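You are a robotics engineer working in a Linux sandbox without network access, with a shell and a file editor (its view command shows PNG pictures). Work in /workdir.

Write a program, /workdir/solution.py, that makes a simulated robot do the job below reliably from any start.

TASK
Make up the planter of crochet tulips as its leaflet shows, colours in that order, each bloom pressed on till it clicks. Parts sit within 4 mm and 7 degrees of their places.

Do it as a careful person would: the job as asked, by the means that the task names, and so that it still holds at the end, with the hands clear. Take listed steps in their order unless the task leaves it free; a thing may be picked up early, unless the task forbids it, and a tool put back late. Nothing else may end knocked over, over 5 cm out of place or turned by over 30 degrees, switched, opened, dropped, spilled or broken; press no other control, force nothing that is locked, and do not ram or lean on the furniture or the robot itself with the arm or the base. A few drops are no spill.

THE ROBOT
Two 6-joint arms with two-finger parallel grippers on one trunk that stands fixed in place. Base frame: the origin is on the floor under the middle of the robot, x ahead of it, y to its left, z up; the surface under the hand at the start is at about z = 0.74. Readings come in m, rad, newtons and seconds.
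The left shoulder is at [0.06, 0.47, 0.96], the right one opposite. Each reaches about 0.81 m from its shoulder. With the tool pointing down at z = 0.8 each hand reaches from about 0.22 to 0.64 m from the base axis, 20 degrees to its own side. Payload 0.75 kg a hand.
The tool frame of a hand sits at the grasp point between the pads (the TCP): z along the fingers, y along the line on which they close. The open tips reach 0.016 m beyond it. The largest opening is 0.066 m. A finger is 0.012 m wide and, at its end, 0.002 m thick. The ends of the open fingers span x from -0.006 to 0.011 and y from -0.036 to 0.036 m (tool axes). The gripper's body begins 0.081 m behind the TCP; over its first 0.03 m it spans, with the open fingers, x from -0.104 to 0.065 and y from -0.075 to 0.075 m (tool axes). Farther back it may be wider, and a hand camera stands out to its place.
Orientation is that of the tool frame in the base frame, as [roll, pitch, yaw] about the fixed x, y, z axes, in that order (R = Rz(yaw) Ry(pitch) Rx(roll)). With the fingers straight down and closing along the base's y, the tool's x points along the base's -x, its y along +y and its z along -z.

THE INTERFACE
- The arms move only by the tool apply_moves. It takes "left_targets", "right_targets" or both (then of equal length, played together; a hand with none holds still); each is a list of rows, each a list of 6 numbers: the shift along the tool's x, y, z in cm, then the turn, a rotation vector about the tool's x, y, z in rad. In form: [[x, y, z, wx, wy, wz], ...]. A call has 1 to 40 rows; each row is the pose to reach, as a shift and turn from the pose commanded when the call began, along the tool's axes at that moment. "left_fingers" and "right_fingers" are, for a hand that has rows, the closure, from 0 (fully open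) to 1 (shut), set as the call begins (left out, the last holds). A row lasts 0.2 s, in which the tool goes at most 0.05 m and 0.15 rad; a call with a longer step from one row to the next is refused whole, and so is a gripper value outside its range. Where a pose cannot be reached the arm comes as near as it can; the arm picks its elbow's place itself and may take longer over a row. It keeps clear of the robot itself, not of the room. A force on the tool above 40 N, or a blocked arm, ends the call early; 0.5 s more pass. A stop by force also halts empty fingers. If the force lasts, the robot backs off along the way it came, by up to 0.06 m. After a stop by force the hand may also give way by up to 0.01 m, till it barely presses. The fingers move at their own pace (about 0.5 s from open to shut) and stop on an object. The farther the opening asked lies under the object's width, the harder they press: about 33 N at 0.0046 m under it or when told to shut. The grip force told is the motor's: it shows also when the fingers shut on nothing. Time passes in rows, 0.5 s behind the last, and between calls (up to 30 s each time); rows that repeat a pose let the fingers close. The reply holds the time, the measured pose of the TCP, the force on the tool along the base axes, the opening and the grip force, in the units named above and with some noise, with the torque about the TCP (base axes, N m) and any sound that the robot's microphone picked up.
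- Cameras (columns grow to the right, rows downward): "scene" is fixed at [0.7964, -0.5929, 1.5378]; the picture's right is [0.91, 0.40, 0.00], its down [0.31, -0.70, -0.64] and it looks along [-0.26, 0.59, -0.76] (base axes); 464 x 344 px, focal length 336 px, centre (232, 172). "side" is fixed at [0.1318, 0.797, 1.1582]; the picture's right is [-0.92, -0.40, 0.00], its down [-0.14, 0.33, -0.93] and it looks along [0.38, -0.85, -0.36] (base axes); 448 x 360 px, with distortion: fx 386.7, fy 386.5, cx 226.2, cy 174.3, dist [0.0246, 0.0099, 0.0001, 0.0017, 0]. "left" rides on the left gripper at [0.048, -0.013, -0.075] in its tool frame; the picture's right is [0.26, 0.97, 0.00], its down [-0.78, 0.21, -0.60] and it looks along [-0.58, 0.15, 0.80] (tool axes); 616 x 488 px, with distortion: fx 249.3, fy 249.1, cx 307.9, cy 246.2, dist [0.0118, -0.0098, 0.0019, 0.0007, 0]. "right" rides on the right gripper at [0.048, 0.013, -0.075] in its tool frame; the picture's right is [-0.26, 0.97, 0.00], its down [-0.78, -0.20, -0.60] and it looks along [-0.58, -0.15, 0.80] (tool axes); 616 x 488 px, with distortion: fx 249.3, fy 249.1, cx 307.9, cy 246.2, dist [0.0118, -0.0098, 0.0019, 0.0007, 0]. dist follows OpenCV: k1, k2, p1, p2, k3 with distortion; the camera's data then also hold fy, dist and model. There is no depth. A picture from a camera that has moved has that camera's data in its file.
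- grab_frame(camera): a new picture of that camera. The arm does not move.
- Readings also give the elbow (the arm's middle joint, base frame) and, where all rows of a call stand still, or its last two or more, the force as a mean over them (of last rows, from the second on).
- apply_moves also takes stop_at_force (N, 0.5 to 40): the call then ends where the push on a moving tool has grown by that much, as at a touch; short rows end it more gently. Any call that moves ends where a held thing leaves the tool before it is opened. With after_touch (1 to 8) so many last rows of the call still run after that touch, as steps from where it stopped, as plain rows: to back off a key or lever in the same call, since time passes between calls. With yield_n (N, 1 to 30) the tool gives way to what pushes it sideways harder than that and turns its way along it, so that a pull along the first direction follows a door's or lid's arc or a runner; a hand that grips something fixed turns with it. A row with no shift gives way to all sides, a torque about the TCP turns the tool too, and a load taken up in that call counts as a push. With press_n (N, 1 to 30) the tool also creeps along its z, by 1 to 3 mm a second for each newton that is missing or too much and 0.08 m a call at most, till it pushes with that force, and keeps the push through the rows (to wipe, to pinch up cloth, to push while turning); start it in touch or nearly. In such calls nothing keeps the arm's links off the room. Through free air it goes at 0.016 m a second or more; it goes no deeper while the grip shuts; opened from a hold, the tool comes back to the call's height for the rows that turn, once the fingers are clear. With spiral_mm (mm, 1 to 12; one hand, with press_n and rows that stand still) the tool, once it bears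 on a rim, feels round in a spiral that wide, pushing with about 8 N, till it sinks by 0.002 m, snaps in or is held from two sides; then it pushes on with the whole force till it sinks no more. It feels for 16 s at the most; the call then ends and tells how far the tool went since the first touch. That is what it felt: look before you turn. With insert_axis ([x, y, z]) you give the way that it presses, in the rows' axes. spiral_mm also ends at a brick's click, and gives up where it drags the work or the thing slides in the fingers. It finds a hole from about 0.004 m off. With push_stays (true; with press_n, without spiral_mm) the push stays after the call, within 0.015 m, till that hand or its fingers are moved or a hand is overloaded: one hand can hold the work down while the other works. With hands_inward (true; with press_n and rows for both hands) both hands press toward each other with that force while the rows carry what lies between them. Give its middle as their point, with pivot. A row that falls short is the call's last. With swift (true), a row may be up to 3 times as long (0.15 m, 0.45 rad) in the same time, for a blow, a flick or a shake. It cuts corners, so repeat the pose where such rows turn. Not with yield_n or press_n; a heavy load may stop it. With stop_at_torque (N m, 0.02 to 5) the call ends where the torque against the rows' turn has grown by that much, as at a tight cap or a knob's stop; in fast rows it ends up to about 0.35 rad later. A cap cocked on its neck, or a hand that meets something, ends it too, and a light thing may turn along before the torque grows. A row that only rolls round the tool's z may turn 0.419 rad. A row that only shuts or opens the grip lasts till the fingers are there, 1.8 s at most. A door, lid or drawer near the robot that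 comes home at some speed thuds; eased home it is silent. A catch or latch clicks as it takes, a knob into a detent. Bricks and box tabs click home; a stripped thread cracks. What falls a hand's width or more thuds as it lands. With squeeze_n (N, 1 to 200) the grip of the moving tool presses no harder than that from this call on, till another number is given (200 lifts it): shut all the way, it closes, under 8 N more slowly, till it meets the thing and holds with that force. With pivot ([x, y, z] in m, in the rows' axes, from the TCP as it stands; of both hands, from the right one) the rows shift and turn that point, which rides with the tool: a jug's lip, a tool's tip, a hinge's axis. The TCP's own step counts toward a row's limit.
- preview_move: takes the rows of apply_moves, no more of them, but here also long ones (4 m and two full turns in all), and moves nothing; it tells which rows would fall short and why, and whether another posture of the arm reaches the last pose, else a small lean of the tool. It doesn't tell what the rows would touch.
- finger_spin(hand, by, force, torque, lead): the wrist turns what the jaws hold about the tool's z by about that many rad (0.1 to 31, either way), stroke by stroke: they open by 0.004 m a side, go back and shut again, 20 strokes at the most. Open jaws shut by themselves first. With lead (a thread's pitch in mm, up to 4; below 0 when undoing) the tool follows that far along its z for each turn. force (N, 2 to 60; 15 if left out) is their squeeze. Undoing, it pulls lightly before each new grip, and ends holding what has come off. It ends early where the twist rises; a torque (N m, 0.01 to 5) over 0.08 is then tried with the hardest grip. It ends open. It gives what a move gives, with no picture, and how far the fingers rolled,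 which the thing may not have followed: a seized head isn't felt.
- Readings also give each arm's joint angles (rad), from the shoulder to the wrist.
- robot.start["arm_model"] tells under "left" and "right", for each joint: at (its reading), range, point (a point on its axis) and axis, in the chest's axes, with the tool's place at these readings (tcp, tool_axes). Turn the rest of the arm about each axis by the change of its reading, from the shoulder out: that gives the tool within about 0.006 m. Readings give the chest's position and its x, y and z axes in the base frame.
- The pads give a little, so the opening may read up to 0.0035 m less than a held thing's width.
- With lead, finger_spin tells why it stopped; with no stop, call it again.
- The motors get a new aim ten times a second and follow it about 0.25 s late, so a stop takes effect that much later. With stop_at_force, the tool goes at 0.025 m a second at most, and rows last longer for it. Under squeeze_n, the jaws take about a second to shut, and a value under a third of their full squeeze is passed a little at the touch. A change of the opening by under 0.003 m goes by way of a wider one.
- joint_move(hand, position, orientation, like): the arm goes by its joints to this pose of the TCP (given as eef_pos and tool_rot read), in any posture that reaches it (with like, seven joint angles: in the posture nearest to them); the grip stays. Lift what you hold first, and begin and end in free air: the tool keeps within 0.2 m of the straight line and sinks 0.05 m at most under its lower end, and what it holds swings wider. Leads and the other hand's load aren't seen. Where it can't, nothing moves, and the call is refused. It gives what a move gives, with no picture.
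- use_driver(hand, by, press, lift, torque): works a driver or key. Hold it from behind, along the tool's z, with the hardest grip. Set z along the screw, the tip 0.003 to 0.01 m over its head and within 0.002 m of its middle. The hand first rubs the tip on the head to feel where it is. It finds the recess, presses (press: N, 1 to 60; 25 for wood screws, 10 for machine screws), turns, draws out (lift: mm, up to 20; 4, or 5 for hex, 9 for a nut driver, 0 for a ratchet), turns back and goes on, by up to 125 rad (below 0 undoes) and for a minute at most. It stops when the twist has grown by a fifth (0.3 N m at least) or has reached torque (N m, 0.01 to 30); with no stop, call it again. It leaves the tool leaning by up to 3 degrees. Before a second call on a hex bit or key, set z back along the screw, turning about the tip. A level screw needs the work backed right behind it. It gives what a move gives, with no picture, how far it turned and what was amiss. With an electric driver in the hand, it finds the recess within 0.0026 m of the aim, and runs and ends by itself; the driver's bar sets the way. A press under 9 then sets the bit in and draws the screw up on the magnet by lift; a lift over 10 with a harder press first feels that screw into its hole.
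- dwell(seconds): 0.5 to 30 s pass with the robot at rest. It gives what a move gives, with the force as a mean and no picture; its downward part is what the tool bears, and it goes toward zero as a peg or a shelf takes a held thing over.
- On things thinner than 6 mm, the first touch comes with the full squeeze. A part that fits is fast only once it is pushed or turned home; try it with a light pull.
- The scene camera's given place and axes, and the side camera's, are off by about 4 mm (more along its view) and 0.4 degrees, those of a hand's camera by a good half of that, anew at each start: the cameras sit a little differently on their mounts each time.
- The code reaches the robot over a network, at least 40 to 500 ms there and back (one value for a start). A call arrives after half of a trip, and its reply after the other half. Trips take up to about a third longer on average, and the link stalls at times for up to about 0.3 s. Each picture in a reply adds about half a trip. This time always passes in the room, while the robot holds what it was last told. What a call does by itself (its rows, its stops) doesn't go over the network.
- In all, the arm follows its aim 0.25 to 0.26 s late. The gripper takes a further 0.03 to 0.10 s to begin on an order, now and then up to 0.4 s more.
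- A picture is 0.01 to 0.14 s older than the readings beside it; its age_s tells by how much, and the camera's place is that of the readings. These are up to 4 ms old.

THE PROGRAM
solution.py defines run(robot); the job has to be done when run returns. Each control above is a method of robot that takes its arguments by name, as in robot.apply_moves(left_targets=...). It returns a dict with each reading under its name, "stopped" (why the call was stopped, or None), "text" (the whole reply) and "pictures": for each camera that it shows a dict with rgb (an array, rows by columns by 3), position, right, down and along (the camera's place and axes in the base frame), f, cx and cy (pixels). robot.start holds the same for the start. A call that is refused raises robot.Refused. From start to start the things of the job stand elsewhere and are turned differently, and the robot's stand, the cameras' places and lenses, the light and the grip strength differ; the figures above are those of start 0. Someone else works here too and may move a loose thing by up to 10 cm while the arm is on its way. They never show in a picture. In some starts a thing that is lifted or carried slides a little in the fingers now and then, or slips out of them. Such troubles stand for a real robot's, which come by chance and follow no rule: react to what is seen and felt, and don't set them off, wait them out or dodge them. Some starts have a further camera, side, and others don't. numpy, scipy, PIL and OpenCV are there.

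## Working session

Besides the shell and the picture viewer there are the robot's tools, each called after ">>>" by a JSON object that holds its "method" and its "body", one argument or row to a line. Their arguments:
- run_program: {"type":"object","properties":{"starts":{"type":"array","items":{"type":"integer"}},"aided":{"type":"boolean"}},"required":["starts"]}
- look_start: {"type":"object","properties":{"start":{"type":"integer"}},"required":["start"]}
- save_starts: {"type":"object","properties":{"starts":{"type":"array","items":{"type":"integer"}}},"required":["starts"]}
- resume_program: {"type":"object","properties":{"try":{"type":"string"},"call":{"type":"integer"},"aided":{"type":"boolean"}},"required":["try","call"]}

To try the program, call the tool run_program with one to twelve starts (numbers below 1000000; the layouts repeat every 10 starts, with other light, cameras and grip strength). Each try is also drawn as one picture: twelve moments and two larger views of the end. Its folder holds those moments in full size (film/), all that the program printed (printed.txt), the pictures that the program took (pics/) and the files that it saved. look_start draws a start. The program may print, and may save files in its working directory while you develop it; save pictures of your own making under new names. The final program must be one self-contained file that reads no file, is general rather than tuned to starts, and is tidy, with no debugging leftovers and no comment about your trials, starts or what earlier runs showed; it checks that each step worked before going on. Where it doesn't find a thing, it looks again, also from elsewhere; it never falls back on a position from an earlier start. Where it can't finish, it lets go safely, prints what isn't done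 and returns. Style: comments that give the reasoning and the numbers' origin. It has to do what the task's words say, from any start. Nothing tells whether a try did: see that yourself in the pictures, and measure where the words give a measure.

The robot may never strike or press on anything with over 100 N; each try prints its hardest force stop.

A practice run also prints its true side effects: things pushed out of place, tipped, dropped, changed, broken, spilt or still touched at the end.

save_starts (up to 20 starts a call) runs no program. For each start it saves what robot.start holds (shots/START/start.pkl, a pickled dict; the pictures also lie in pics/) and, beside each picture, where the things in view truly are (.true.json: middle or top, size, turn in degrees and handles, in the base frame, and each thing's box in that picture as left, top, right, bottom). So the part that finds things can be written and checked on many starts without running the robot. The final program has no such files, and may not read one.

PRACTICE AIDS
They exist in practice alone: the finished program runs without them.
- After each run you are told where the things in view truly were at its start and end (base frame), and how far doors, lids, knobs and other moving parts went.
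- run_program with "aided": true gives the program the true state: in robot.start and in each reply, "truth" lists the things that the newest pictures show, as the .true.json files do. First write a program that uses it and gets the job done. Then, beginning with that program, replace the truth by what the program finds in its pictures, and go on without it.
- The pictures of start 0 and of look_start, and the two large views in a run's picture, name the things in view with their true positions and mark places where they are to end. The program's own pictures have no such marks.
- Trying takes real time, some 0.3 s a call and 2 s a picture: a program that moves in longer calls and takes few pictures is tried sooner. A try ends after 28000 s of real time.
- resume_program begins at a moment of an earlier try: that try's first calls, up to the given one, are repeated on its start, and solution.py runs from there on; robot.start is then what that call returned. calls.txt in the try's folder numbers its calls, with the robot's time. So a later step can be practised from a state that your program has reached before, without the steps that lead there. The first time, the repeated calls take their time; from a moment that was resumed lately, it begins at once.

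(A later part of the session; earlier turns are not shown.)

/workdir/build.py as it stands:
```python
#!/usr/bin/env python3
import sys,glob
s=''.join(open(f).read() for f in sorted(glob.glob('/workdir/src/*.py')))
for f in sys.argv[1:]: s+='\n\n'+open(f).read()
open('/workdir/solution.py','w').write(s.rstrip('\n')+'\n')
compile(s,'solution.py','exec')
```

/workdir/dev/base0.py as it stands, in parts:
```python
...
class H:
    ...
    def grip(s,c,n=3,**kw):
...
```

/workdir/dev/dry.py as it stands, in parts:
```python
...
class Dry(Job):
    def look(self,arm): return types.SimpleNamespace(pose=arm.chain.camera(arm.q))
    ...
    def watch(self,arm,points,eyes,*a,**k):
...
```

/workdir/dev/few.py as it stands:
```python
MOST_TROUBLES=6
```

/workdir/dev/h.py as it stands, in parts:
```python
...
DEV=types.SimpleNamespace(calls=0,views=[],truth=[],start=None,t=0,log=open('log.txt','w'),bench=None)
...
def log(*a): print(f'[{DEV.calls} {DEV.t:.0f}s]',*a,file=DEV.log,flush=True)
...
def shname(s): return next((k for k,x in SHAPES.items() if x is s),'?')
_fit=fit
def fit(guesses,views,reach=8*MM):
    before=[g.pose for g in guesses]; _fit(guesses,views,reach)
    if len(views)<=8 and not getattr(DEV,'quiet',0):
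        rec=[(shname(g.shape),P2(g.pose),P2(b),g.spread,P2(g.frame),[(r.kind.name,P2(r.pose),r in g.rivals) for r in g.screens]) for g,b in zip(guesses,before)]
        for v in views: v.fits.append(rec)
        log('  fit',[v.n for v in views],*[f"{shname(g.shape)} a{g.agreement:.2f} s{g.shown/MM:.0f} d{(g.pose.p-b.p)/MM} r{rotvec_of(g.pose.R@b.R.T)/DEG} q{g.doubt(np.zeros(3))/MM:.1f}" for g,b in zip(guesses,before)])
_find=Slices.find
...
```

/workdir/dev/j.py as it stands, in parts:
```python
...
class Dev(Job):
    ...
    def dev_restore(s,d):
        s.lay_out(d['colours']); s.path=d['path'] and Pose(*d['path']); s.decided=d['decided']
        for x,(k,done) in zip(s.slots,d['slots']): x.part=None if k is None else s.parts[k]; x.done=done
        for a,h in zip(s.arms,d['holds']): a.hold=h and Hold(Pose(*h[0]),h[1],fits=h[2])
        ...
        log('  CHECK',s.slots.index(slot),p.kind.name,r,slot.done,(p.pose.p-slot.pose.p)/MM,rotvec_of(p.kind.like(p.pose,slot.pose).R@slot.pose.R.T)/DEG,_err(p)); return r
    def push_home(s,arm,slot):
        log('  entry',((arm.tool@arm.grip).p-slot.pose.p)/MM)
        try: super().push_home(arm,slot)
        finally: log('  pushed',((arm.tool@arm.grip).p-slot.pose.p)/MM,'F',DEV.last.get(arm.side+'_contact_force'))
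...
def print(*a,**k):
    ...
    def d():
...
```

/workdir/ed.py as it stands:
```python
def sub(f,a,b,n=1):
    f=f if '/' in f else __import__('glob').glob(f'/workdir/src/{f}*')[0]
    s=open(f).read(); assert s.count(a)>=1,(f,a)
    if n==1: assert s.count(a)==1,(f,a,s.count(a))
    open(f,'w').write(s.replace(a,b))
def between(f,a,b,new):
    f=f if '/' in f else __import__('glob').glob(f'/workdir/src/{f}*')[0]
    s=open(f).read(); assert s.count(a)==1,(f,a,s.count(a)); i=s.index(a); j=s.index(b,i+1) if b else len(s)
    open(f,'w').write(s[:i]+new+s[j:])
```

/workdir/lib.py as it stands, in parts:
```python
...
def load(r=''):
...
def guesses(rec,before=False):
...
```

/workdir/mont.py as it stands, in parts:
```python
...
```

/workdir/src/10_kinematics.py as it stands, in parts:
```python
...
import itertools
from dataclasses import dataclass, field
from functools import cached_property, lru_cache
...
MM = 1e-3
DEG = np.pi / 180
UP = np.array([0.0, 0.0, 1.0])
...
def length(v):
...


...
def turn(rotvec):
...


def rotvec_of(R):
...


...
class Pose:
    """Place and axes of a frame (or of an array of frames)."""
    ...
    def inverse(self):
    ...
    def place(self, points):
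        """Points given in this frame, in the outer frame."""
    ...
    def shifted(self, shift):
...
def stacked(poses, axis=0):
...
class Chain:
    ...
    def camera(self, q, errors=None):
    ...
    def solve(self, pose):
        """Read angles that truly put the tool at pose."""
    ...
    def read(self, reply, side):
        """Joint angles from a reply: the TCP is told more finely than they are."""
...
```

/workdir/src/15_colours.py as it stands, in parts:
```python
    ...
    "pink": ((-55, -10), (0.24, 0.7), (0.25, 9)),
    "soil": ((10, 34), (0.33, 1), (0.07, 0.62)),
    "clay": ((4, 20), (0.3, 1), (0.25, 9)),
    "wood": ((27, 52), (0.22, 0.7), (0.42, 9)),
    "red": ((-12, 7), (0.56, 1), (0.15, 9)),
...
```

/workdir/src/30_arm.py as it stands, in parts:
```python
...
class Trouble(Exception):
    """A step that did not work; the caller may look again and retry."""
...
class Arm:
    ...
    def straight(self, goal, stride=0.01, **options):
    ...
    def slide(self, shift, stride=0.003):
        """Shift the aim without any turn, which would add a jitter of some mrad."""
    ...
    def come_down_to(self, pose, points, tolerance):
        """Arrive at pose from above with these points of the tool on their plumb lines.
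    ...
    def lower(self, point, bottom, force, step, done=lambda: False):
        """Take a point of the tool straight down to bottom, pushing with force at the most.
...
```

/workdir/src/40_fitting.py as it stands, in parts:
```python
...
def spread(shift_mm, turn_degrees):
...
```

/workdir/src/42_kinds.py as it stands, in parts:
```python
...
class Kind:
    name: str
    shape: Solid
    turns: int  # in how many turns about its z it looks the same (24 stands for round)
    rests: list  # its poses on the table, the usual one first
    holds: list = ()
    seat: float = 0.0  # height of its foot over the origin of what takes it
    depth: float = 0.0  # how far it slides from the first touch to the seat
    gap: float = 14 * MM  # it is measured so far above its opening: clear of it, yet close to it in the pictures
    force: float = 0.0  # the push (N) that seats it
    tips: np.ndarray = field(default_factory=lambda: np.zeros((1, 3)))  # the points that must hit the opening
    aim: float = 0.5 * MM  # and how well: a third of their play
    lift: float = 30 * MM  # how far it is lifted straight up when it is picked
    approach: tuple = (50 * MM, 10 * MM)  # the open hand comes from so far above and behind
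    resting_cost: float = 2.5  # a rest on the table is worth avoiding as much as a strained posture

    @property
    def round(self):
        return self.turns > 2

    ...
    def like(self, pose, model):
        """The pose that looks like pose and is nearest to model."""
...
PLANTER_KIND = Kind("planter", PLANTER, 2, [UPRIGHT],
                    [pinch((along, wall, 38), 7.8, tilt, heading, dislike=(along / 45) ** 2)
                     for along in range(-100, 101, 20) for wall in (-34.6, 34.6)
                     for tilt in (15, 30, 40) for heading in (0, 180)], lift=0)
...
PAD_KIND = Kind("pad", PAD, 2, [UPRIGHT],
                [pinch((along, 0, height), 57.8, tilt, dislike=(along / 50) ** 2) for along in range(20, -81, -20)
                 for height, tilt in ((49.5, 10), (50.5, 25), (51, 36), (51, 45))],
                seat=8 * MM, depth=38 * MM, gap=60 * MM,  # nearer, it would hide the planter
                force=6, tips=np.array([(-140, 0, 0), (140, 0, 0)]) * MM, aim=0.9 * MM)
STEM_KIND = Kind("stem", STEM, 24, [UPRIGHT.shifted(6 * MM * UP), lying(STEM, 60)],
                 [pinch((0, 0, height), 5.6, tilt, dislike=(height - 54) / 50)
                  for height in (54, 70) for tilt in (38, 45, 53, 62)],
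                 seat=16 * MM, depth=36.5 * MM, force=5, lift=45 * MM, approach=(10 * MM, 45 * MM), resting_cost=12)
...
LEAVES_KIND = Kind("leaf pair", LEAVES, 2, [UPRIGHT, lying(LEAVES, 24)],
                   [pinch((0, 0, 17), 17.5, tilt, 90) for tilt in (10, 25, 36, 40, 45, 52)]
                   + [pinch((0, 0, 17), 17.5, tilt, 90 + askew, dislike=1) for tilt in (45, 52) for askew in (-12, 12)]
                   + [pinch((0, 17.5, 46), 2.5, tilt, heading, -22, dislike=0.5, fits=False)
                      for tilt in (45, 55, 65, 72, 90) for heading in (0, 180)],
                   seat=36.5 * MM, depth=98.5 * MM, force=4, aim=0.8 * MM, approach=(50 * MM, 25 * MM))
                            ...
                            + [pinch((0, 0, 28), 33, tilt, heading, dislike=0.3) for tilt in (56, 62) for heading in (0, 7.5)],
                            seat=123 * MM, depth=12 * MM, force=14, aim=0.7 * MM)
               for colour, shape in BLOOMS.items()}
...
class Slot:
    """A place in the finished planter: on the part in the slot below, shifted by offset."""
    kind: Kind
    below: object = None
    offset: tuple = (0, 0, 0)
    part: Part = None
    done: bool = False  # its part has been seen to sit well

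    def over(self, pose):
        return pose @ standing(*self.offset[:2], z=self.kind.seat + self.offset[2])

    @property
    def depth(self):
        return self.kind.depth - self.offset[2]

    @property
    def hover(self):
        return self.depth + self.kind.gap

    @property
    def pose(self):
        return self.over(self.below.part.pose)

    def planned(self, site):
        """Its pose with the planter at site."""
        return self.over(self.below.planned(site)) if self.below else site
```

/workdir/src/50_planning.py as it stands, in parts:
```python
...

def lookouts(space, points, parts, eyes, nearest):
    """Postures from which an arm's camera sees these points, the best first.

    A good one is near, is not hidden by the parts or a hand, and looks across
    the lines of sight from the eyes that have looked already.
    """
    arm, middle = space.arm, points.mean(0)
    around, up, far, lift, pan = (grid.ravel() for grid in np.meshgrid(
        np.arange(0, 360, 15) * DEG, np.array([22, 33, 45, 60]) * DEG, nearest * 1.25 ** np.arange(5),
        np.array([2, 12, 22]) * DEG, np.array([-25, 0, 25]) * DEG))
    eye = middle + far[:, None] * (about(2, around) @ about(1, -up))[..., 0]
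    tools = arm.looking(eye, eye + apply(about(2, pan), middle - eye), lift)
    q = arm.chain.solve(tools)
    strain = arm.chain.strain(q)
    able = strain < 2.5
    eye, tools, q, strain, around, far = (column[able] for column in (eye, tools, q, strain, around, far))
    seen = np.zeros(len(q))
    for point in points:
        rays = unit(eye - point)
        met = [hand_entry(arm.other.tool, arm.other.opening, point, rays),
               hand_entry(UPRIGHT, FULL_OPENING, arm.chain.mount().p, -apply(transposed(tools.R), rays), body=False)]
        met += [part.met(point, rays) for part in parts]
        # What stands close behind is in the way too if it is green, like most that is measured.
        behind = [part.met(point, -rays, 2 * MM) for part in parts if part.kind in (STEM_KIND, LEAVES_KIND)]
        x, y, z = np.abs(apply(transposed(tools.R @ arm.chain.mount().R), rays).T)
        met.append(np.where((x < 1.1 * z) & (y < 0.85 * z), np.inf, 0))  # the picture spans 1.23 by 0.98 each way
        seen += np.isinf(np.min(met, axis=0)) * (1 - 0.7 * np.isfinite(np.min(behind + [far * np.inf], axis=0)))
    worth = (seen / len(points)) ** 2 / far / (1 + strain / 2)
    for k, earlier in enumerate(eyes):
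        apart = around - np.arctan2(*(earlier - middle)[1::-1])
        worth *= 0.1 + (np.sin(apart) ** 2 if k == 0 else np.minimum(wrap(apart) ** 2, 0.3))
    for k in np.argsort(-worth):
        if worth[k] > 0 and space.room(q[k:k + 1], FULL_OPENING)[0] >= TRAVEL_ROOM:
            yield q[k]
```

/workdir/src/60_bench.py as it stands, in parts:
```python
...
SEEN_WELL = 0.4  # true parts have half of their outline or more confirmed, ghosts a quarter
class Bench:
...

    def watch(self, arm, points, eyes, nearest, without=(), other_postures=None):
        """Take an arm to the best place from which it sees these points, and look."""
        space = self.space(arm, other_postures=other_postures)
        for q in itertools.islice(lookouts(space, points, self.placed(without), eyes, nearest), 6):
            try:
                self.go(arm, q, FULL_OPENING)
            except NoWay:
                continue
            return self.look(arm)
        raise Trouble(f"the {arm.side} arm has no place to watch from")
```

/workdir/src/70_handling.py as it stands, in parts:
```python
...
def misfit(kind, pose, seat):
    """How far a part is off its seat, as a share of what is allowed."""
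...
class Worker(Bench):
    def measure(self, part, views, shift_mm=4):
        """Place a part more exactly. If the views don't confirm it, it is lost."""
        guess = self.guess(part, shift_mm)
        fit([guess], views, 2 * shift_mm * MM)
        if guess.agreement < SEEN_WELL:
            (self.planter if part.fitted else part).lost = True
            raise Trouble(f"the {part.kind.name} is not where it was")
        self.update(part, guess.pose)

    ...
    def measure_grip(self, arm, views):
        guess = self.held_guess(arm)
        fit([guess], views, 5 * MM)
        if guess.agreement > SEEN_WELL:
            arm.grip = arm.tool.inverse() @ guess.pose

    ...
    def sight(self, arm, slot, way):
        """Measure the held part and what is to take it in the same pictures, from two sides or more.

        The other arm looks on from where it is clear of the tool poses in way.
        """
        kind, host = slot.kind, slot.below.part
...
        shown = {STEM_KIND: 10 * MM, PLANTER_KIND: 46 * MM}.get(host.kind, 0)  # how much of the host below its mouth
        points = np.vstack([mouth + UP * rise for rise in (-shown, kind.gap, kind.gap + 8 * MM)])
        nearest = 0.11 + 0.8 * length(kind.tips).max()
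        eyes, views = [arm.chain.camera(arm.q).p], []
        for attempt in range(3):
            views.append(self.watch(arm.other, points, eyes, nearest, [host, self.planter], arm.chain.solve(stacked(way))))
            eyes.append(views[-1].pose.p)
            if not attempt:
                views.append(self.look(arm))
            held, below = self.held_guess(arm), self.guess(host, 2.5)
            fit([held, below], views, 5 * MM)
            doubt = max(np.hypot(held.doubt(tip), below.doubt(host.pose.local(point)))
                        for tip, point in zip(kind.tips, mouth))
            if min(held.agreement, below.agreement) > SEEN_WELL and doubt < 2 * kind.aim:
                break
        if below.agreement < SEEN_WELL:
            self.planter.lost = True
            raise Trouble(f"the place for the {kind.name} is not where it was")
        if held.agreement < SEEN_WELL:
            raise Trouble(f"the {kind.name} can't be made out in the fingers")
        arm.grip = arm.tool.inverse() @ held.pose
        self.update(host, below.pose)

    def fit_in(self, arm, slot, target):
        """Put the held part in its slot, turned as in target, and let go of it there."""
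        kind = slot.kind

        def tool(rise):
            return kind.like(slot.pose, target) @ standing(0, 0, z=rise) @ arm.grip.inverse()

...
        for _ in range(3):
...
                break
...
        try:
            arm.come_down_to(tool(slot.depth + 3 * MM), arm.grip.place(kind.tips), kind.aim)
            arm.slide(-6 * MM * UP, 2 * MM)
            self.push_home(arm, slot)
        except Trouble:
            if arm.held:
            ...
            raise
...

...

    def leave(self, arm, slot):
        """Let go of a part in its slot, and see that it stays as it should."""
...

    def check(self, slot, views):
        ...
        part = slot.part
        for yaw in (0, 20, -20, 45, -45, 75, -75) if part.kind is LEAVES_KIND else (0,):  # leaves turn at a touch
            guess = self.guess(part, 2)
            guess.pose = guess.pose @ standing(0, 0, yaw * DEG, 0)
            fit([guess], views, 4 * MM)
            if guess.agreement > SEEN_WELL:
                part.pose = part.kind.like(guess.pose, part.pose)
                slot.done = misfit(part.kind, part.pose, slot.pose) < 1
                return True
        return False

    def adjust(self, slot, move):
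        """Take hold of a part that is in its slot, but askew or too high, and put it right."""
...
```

```bash
cd /workdir; export OMP_NUM_THREADS=1 OPENBLAS_NUM_THREADS=1; python - <<'E'
from ed import *
sub('15','"soil": ((10, 34), (0.33, 1), (0.07, 0.62)),','"soil": ((10, 29), (0.33, 1), (0.07, 0.62)),')
sub('15','"wood": ((27, 52), (0.22, 0.7), (0.42, 9)),','"wood": ((29, 52), (0.22, 0.7), (0.16, 9)),')
sub('10','from dataclasses import dataclass, field','from dataclasses import dataclass, field, replace')
open('src/40_fitting.py','a').write('''

def fit_widely(guesses, views, reach):
    """Like fit, but a guess that fits badly is also tried from starts that lie a few times its spread away."""
    firsts, random = [replace(guess, spread=2 * guess.spread) for guess in guesses], np.random.default_rng(0)
    fit(guesses, views, reach)
    moved = False
    for guess, first in zip(guesses, firsts):
        best = guess
        for x in random.normal(size=(20, 6)) * 1.3 * first.spread:
            if best.agreement > 0.6:
                break
            other = replace(first, pose=first.frame @ Pose(x[:3], turn(x[3:])) @ first.frame.inverse() @ first.pose)
            fit([other], views, reach)
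            if other.agreement * other.shown > 1.3 * best.agreement * best.shown:
                best, moved = other, True
        guess.pose = best.pose
    if moved:
        fit(guesses, views, 2 * MM)
''')
sub('70','fit([guess], views, 2 * shift_mm * MM)','fit_widely([guess], views, 2 * shift_mm * MM)')
sub('70','''        fit([guess], views, 5 * MM)''','''        fit_widely([guess], views, 5 * MM)''')
sub('70','fit([held, below], views, 5 * MM)','fit_widely([held, below], views, 5 * MM)')
sub('50','def lookouts(space, points, parts, eyes, nearest):','def lookouts(space, points, parts, eyes, nearest, steepness):')
sub('50','''    the lines of sight from the eyes that have looked already.
''','''    the lines of sight from the eyes that have looked already, and down by about steepness.
''')
sub('50','''    eye, tools, q, strain, around, far = (column[able] for column in (eye, tools, q, strain, around, far))''','''    eye, tools, q, strain, around, up, far = (column[able] for column in (eye, tools, q, strain, around, up, far))''')
sub('50','/ far / (1 + strain / 2)','/ far / (1 + strain / 2) / (1 + ((up - steepness) / (25 * DEG)) ** 2)')
sub('60','def watch(self, arm, points, eyes, nearest, without=(), other_postures=None):','def watch(self, arm, points, eyes, nearest, without=(), other_postures=None, steepness=30 * DEG):')
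sub('60','eyes, nearest), 6)','eyes, nearest, steepness), 6)')
between('70','''        shown = {STEM_KIND''','''            eyes.append(views[-1].pose.p)
            if not attempt''','''        # Eyelets are flat and show best from above, while a stem's pin is hidden from there by the held part.
        shown, steepness = {STEM_KIND: (10, 22), PLANTER_KIND: (46, 25), PAD_KIND: (0, 42)}[host.kind]
        rises = np.array([-shown * MM, kind.gap, kind.gap + (30 if kind is STEM_KIND else 8) * MM])
        points = np.vstack([mouth + UP * rise for rise in rises])
        nearest = 0.11 + 0.8 * length(kind.tips).max()
        eyes, views, postures = [arm.chain.camera(arm.q).p], [], arm.chain.solve(stacked(way))
        for attempt in range(3):
            views.append(self.watch(arm.other, points, eyes, nearest, [host, self.planter], postures, steepness * DEG))
''')
between('70','''        try:
            arm.come_down_to(''','''    def leave(self''','''        # After two misses the measuring is likely to be biased, so the aim goes round the measured place.
        aside = turn(UP * 2.4 * slot.tries) @ [2 * kind.aim, 0, 0] * (slot.tries > 1)
        slot.tries += 1
        try:
            arm.come_down_to(tool(slot.depth + 3 * MM).shifted(aside), arm.grip.place(kind.tips), kind.aim)
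            arm.slide(-6 * MM * UP, 2 * MM)
            self.push_home(arm, slot, aside)
        finally:
            rise = arm.held and (arm.tool @ arm.grip).p[2] - slot.pose.p[2]
            # A part that is well in is left there: pulled out, it could jam and lift what takes it.
            if arm.held and rise > slot.depth - min(slot.depth / 2, 12 * MM):
                arm.straight(arm.tool.shifted(UP * (slot.hover - rise)), stride=0.005, learn=False)
                raise Trouble(f"the {kind.name} did not go in")
        self.leave(arm, slot)

    def push_home(self, arm, slot, aside=0.0):
        """Push the held part down till it clicks, if it is a bloom, or else goes no deeper."""
        kind, snaps = slot.kind, self.link.snaps
        for _ in range(3):  # a part may slide up in the fingers, and then has to go deeper
            arm.lower(arm.grip.p, slot.pose.p + aside, kind.force, max(slot.depth / 8, 3 * MM),
                      lambda: kind.clicks and self.link.snaps > snaps)
            slot.clicked |= self.link.snaps > snaps
            if kind.clicks and self.link.snaps > snaps:
                return
            expected = arm.tool @ arm.grip
            self.measure_grip(arm, [self.look(arm), self.look(arm.other)])
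            if (arm.tool @ arm.grip).p[2] - expected.p[2] < 1.5 * MM:
                return

''')
between('70','''        for yaw in (0, 20''','''    def adjust(''','''        guess = self.guess(part, 2)
        if part.kind is LEAVES_KIND:  # they turn on their stem at a touch
            guess.spread[5] = 15 * DEG
        fit_widely([guess], views, 4 * MM)
        if guess.agreement > SEEN_WELL:
            part.pose = part.kind.like(guess.pose, part.pose)
            slot.done = misfit(part.kind, part.pose, slot.pose) < 1 and (slot.clicked or not part.kind.clicks)
        return guess.agreement > SEEN_WELL

''')
sub('42','''    done: bool = False  # its part has been seen to sit well
''','''    tries: int = 0
    clicked: bool = False
    done: bool = False  # its part has been seen to sit well
''')
sub('42','''    force: float = 0.0  # the push (N) that seats it
''','''    force: float = 0.0  # the push (N) that seats it
    clicks: bool = False
''')
sub('42','force=14, aim=0.7 * MM)','force=14, clicks=True, aim=0.7 * MM)')
sub('42','dislike=(along / 50) ** 2) for along in range(20, -81, -20)','dislike=(along / 30) ** 2) for along in range(20, -81, -20)')
sub('42','dislike=(height - 54) / 50)','dislike=(height - 54) / 40 + max(tilt - 45, 0) / 25)')
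sub('dev/j.py','''    def push_home(s,arm,slot):
        log('  entry',((arm.tool@arm.grip).p-slot.pose.p)/MM)
        try: super().push_home(arm,slot)''','''    def push_home(s,arm,slot,*a):
        log('  entry',((arm.tool@arm.grip).p-slot.pose.p)/MM)
        try: super().push_home(arm,slot,*a)''')
sub('dev/j.py','for x,(k,done) in zip(s.slots,d[\'slots\']): x.part=None if k is None else s.parts[k]; x.done=done','for x,(k,done) in zip(s.slots,d[\'slots\']): x.part=None if k is None else s.parts[k]; x.done=x.clicked=done')
sub('dev/h.py','''_fit=fit
def fit(guesses,views,reach=8*MM):
    before=[g.pose for g in guesses]; _fit(guesses,views,reach)
''','''_fit=fit_widely; _fit1=fit
def fit(*a):
    DEV.nfit=getattr(DEV,'nfit',0)+1; _fit1(*a)
def fit_widely(guesses,views,reach=8*MM):
    before=[g.pose for g in guesses]; DEV.nfit=0; _fit(guesses,views,reach)
''')
sub('dev/h.py',"log('  fit',[v.n for v in views],","log('  fit'+('*%d'%DEV.nfit)*(DEV.nfit>1),[v.n for v in views],")
E
grep -n "slot.depth\|hover" src/70_handling.py; cat dev/dry.py | head -60; cat dry2.sh
```

```text
110:        mouth = slot.pose.place(kind.tips + UP * slot.depth)
143:        self.go(arm, arm.chain.solve(tool(slot.hover)))
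145:            self.sight(arm, slot, [tool(slot.hover), tool(0), backed_off(tool(0), WITHDRAWAL)])
146:            if misfit(kind, arm.tool @ arm.grip, slot.pose.shifted(UP * slot.hover)) < 2:
148:            arm.straight(tool(slot.hover), stride=0.004)
153:            arm.come_down_to(tool(slot.depth + 3 * MM).shifted(aside), arm.grip.place(kind.tips), kind.aim)
159:            if arm.held and rise > slot.depth - min(slot.depth / 2, 12 * MM):
160:                arm.straight(arm.tool.shifted(UP * (slot.hover - rise)), stride=0.005, learn=False)
168:            arm.lower(arm.grip.p, slot.pose.p + aside, kind.force, max(slot.depth / 8, 3 * MM),
# kinematic dry run of the whole job on stored worlds:  dry.py N [N...]   (V=1 verbose)
exec(open('/workdir/lib.py').read())
VB=int(os.environ.get('V',0))
def setq(self,pose): self.q=self.chain.solve(pose)
def _follow(self,path,*a,**k): self.q=np.array(path[-1])
Arm.follow=_follow
Arm.settle=lambda self,*a:0
Arm.come_down_to=lambda self,pose,*a:setq(self,pose)
Arm.slide=lambda self,shift,*a:setq(self,self.tool.shifted(shift))
def _lower(self,point,bottom,*a): setq(self,self.tool.shifted(bottom-self.tool.place(point))); self.link.snaps+=1
Arm.lower=_lower
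def _fingers(self,o,*a): self.opening=min(o,FULL_OPENING) if o>0 else self.link.width
Arm.fingers=_fingers
Arm.regain_aim=lambda self:setattr(self,'aim_known',True)
def fit(gs,views,reach=0):
    for g in gs: g.agreement=1; g.covariance=np.eye(6)*1e-10
class Dry(Job):
    def look(self,arm): return types.SimpleNamespace(pose=arm.chain.camera(arm.q))
    def grasp(self,part,move): self.link.width=move.hold.width; super().grasp(part,move)
    def watch(self,arm,points,eyes,*a,**k):
        v=super().watch(arm,points,eyes,*a,**k); m=points.mean(0); d=v.pose.p-m
        if eyes: e=eyes[0]-m; self.out.append('(%d,%d)'%(length(d)*100,abs(wrap(np.arctan2(d[1],d[0])-np.arctan2(e[1],e[0])))/DEG))
        return v
    def carry_out(self,m,part,slot=None):
        if m.arm:
            t=m.target@m.hold.tool
            self.out.append('%s%s:%s%.1f'%(part.kind.name[:2],'' if m.last else '>[%d,%d]'%tuple(m.target.p[:2]*100),m.arm.side[0].upper(),m.cost)+('h%dt%d'%(np.arctan2(t.R[1,2],t.R[0,2])/DEG,np.arccos(-t.R[2,2])/DEG) if VB else ''))
        super().carry_out(m,part,slot)
    def drag(self,m,path):
        self.out.append('DRAG:%s%.1f@%d[%d,%d,%d]'%(m.arm.side[0].upper(),m.cost,m.hold.tool.place(PINCH)[0]*1e3,*(path.p[-1,:2]*100),yaw_of(path[-1])/DEG)); super().drag(m,path)
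def make(n):
    link,parts,C=world(n); b=Dry(link.robot); b.link=link; b.arms=list(link.arms.values()); b.clutter=C; b.out=[]
    for a in b.arms: a.aim_known=True
    for p in parts:
        q=next(x for x in b.parts if x.kind is p.kind and x.lost); q.pose=p.pose; q.lost=False
    C.forget(b.placed()); b.lay_out(list(BLOOMS)); return b
def dry(b,tag):
    t0=time.time(); b.choose_site(); b.out.append('site %s %.0fs'%('stay' if not b.path else '[%d,%d,%d]'%(*(b.path.p[-1,:2]*100),yaw_of(b.path[-1])/DEG),time.time()-t0))
    try:
        for k in range(60):
            if not b.advance(): b.out.append('DONE'); break
    except Trouble as t: b.out.append('!!! '+str(t))
    print(tag,' '.join(b.out),'%.0fs'%(time.time()-t0),flush=True)
if __name__=='__main__':
    for n in map(int,sys.argv[1:]): dry(make(n),n)
export OMP_NUM_THREADS=1 OPENBLAS_NUM_THREADS=1
timeout 560 python3 dev/dry.py 1 2 3 4 5 > /tmp/o1 2>&1 & timeout 560 python3 dev/dry.py 6 7 8 9 10 > /tmp/o2 2>&1; wait; cat /tmp/o1 /tmp/o2
```

```bash
cd /workdir; export OMP_NUM_THREADS=1 OPENBLAS_NUM_THREADS=1; sed -i 's/^class Dry(Job):/fit_widely=fit\nclass Dry(Job):/' dev/dry.py; timeout 280 python dev/dry.py 6 & timeout 280 python dev/dry.py 3; wait; python - <<'E'
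exec(open('lib.py').read())
link,V,st=load('039_start1')
for idx in ((49,50),(49,50,51),(68,69,70),(148,149,150),(220,221,222)):
    G=guesses(V[idx[-1]].fits[0] if len(idx)==2 else V[idx[-1]].fits[0],True); t=time.time(); fit_widely(G,[V[i] for i in idx],5*MM); print(idx,[(round(g.agreement,2),round(g.shown/MM)) for g in G],time.time()-t)
link,V,st=load('039_start3')
for idx in ((40,41),(42,43),(58,59)):
    G=guesses(V[idx[-1]].fits[0],True); b=G[0].pose; t=time.time(); fit_widely(G,[V[i] for i in idx],5*MM); print(idx,[(round(g.agreement,2),round(g.shown/MM)) for g in G],(G[0].pose.p-b.p)/MM,rotvec_of(G[0].pose.R@b.R.T)/DEG,time.time()-t)
E
```

```text
6 site [46,-4,67] 6s pi>[23,-9]:R2.8 pa>[26,-40]:R3.7 DRAG:R0.7@0[46,-4,67] pa:R2.3 (27,87) st:L0.1 (21,104) st:L0.4 (21,104) st:L0.4 (21,104) st:L0.4 (26,89) st:L0.0 (21,89) le:L2.2 (21,89) le:L1.8 (17,119) le:L3.6 (17,134) le:L2.0 (21,89) le>[62,34]:L5.8 le:L2.2 (17,134) re:R0.4 (17,104) ye:R0.1 (21,88) pu:R0.0 (21,103) wh:R0.0 (21,103) pi:R0.0 (21,88) to:L1.1 (21,105) DONE 29s
3 site [42,-1,72] 21s wh>[65,-27]:R3.0 pa>[28,37]:L3.3 to>[20,15]:L6.8 DRAG:L0.1@0[42,-1,72] pa:L2.8 (27,96) st:L0.0 (21,99) st:L0.4 (21,98) st:L0.4 (21,98) st:L0.0 (21,98) st:L0.4 (21,113) le>[44,48]:L5.5 le:L2.4 (17,99) le:L1.9 (17,129) le>[39,57]:L5.3 le:L2.2 (17,129) le>[65,58]:L5.8 le:L2.2 (17,114) le>[64,49]:L6.6 le:L2.1 (21,128) re:L0.1 (21,97) ye:R2.0 (21,93) pu:R0.0 (21,93) wh:R0.0 (21,108) pi:R0.1 (21,93) to:R0.7 (21,108) DONE 66s
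(49, 50) [(np.float64(0.84), 177), (np.float64(0.73), 90)] 0.2060384750366211
(49, 50, 51) [(np.float64(0.79), 285), (np.float64(0.7), 233)] 0.1402137279510498
(68, 69, 70) [(np.float64(0.78), 266), (np.float64(0.61), 216)] 0.2592489719390869
(148, 149, 150) [(np.float64(0.81), 294), (np.float64(0.59), 208)] 1.1997771263122559
(220, 221, 222) [(np.float64(0.77), 239), (np.float64(0.73), 264)] 0.4615011215209961
(40, 41) [(np.float64(0.78), 705)] [-0.13 -5.71  7.53] [-7.02 -0.73 -0.27] 0.20874953269958496
(42, 43) [(np.float64(0.75), 762), (np.float64(0.95), 682)] [-0.94 -4.68  7.52] [-6.7   0.88 -0.38] 0.23000288009643555
(58, 59) [(np.float64(0.72), 720), (np.float64(0.95), 684)] [-0.88 -3.46  6.  ] [-5.35  1.07 -0.21] 0.21744060516357422
```

```bash
cd /workdir; echo "MOST_TROUBLES=3" > dev/few.py; ./build.py dev/h.py dev/j.py dev/few.py; (sh dry2.sh > /tmp/dry.out 2>&1 &)
```

```text
(no output)
```

>>> {"method": "resume_program", "body": {
  "try": "039_start6",
  "call": 164,
  "aided": true
}}

```text
start 6: the program ran to its end; ended at 2818 s after 1984 calls; force stops 0; side effects: none; picture: runs/042_start6/film.png
truly, at the start (base frame, m): clay planter middle [0.615, -0.139, 0.763], turned -83.0 degrees; soil pad middle [0.486, -0.126, 0.766], turned -97.0 degrees; tulip stem middle [0.489, 0.164, 0.814], turned -87.0 degrees; leaf pair middle [0.47, 0.248, 0.776], turned 45.0 degrees; tulip stem middle [0.528, 0.164, 0.814], turned -87.0 degrees; leaf pair middle [0.354, 0.034, 0.776], turned 88.0 degrees; tulip stem middle [0.574, 0.165, 0.814], turned -87.0 degrees; leaf pair middle [0.337, 0.167, 0.776], turned -29.0 degrees; tulip stem middle [0.612, 0.168, 0.814], turned -87.0 degrees; leaf pair middle [0.511, 0.362, 0.776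], turned 134.0 degrees; tulip stem middle [0.655, 0.168, 0.814], turned -87.0 degrees; leaf pair middle [0.728, 0.273, 0.776], turned 161.0 degrees; crochet toadstool middle [0.582, 0.278, 0.769], turned -56.0 degrees; tulip bloom middle [0.344, -0.325, 0.76], turned -48.0 degrees; tulip bloom middle [0.278, -0.172, 0.76], turned -99.0 degrees; tulip bloom middle [0.306, -0.059, 0.76], turned 17.0 degrees
truly, at the end (base frame, m): clay planter middle [0.465, -0.049, 0.763], turned -113.0 degrees; soil pad middle [0.465, -0.049, 0.774], turned -113.0 degrees; tulip stem middle [0.443, -0.121, 0.843], turned -142.0 degrees; leaf pair middle [0.47, 0.248, 0.776], turned 45.0 degrees; tulip stem middle [0.448, -0.069, 0.831], turned 172.0 degrees; leaf pair middle [0.354, 0.034, 0.776], turned 88.0 degrees; tulip stem middle [0.483, -0.03, 0.831], turned -128.0 degrees; leaf pair middle [0.523, 0.062, 0.836], turned 66.0 degrees; tulip stem middle [0.522, 0.062, 0.821], turned -98.0 degrees; leaf pair middle [0.511, 0.362, 0.776], turned 134.0 degrees; tulip stem middle [0.487, 0.022, 0.843], turned -98.0 degrees; leaf pair middle [0.728, 0.273, 0.776], turned 161.0 degrees; crochet toadstool middle [0.582, 0.278, 0.769], turned -56.0 degrees; tulip bloom middle [0.344, -0.325, 0.76], turned -48.0 degrees; tulip bloom middle [0.278, -0.172, 0.76], turned -99.0 degrees; tulip bloom middle [0.306, -0.059, 0.76], turned 17.0 degrees
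Trouble: something keeps the hand from the leaf pair.
Trouble: something keeps the hand from the leaf pair.
Giving up: too much went wrong
```

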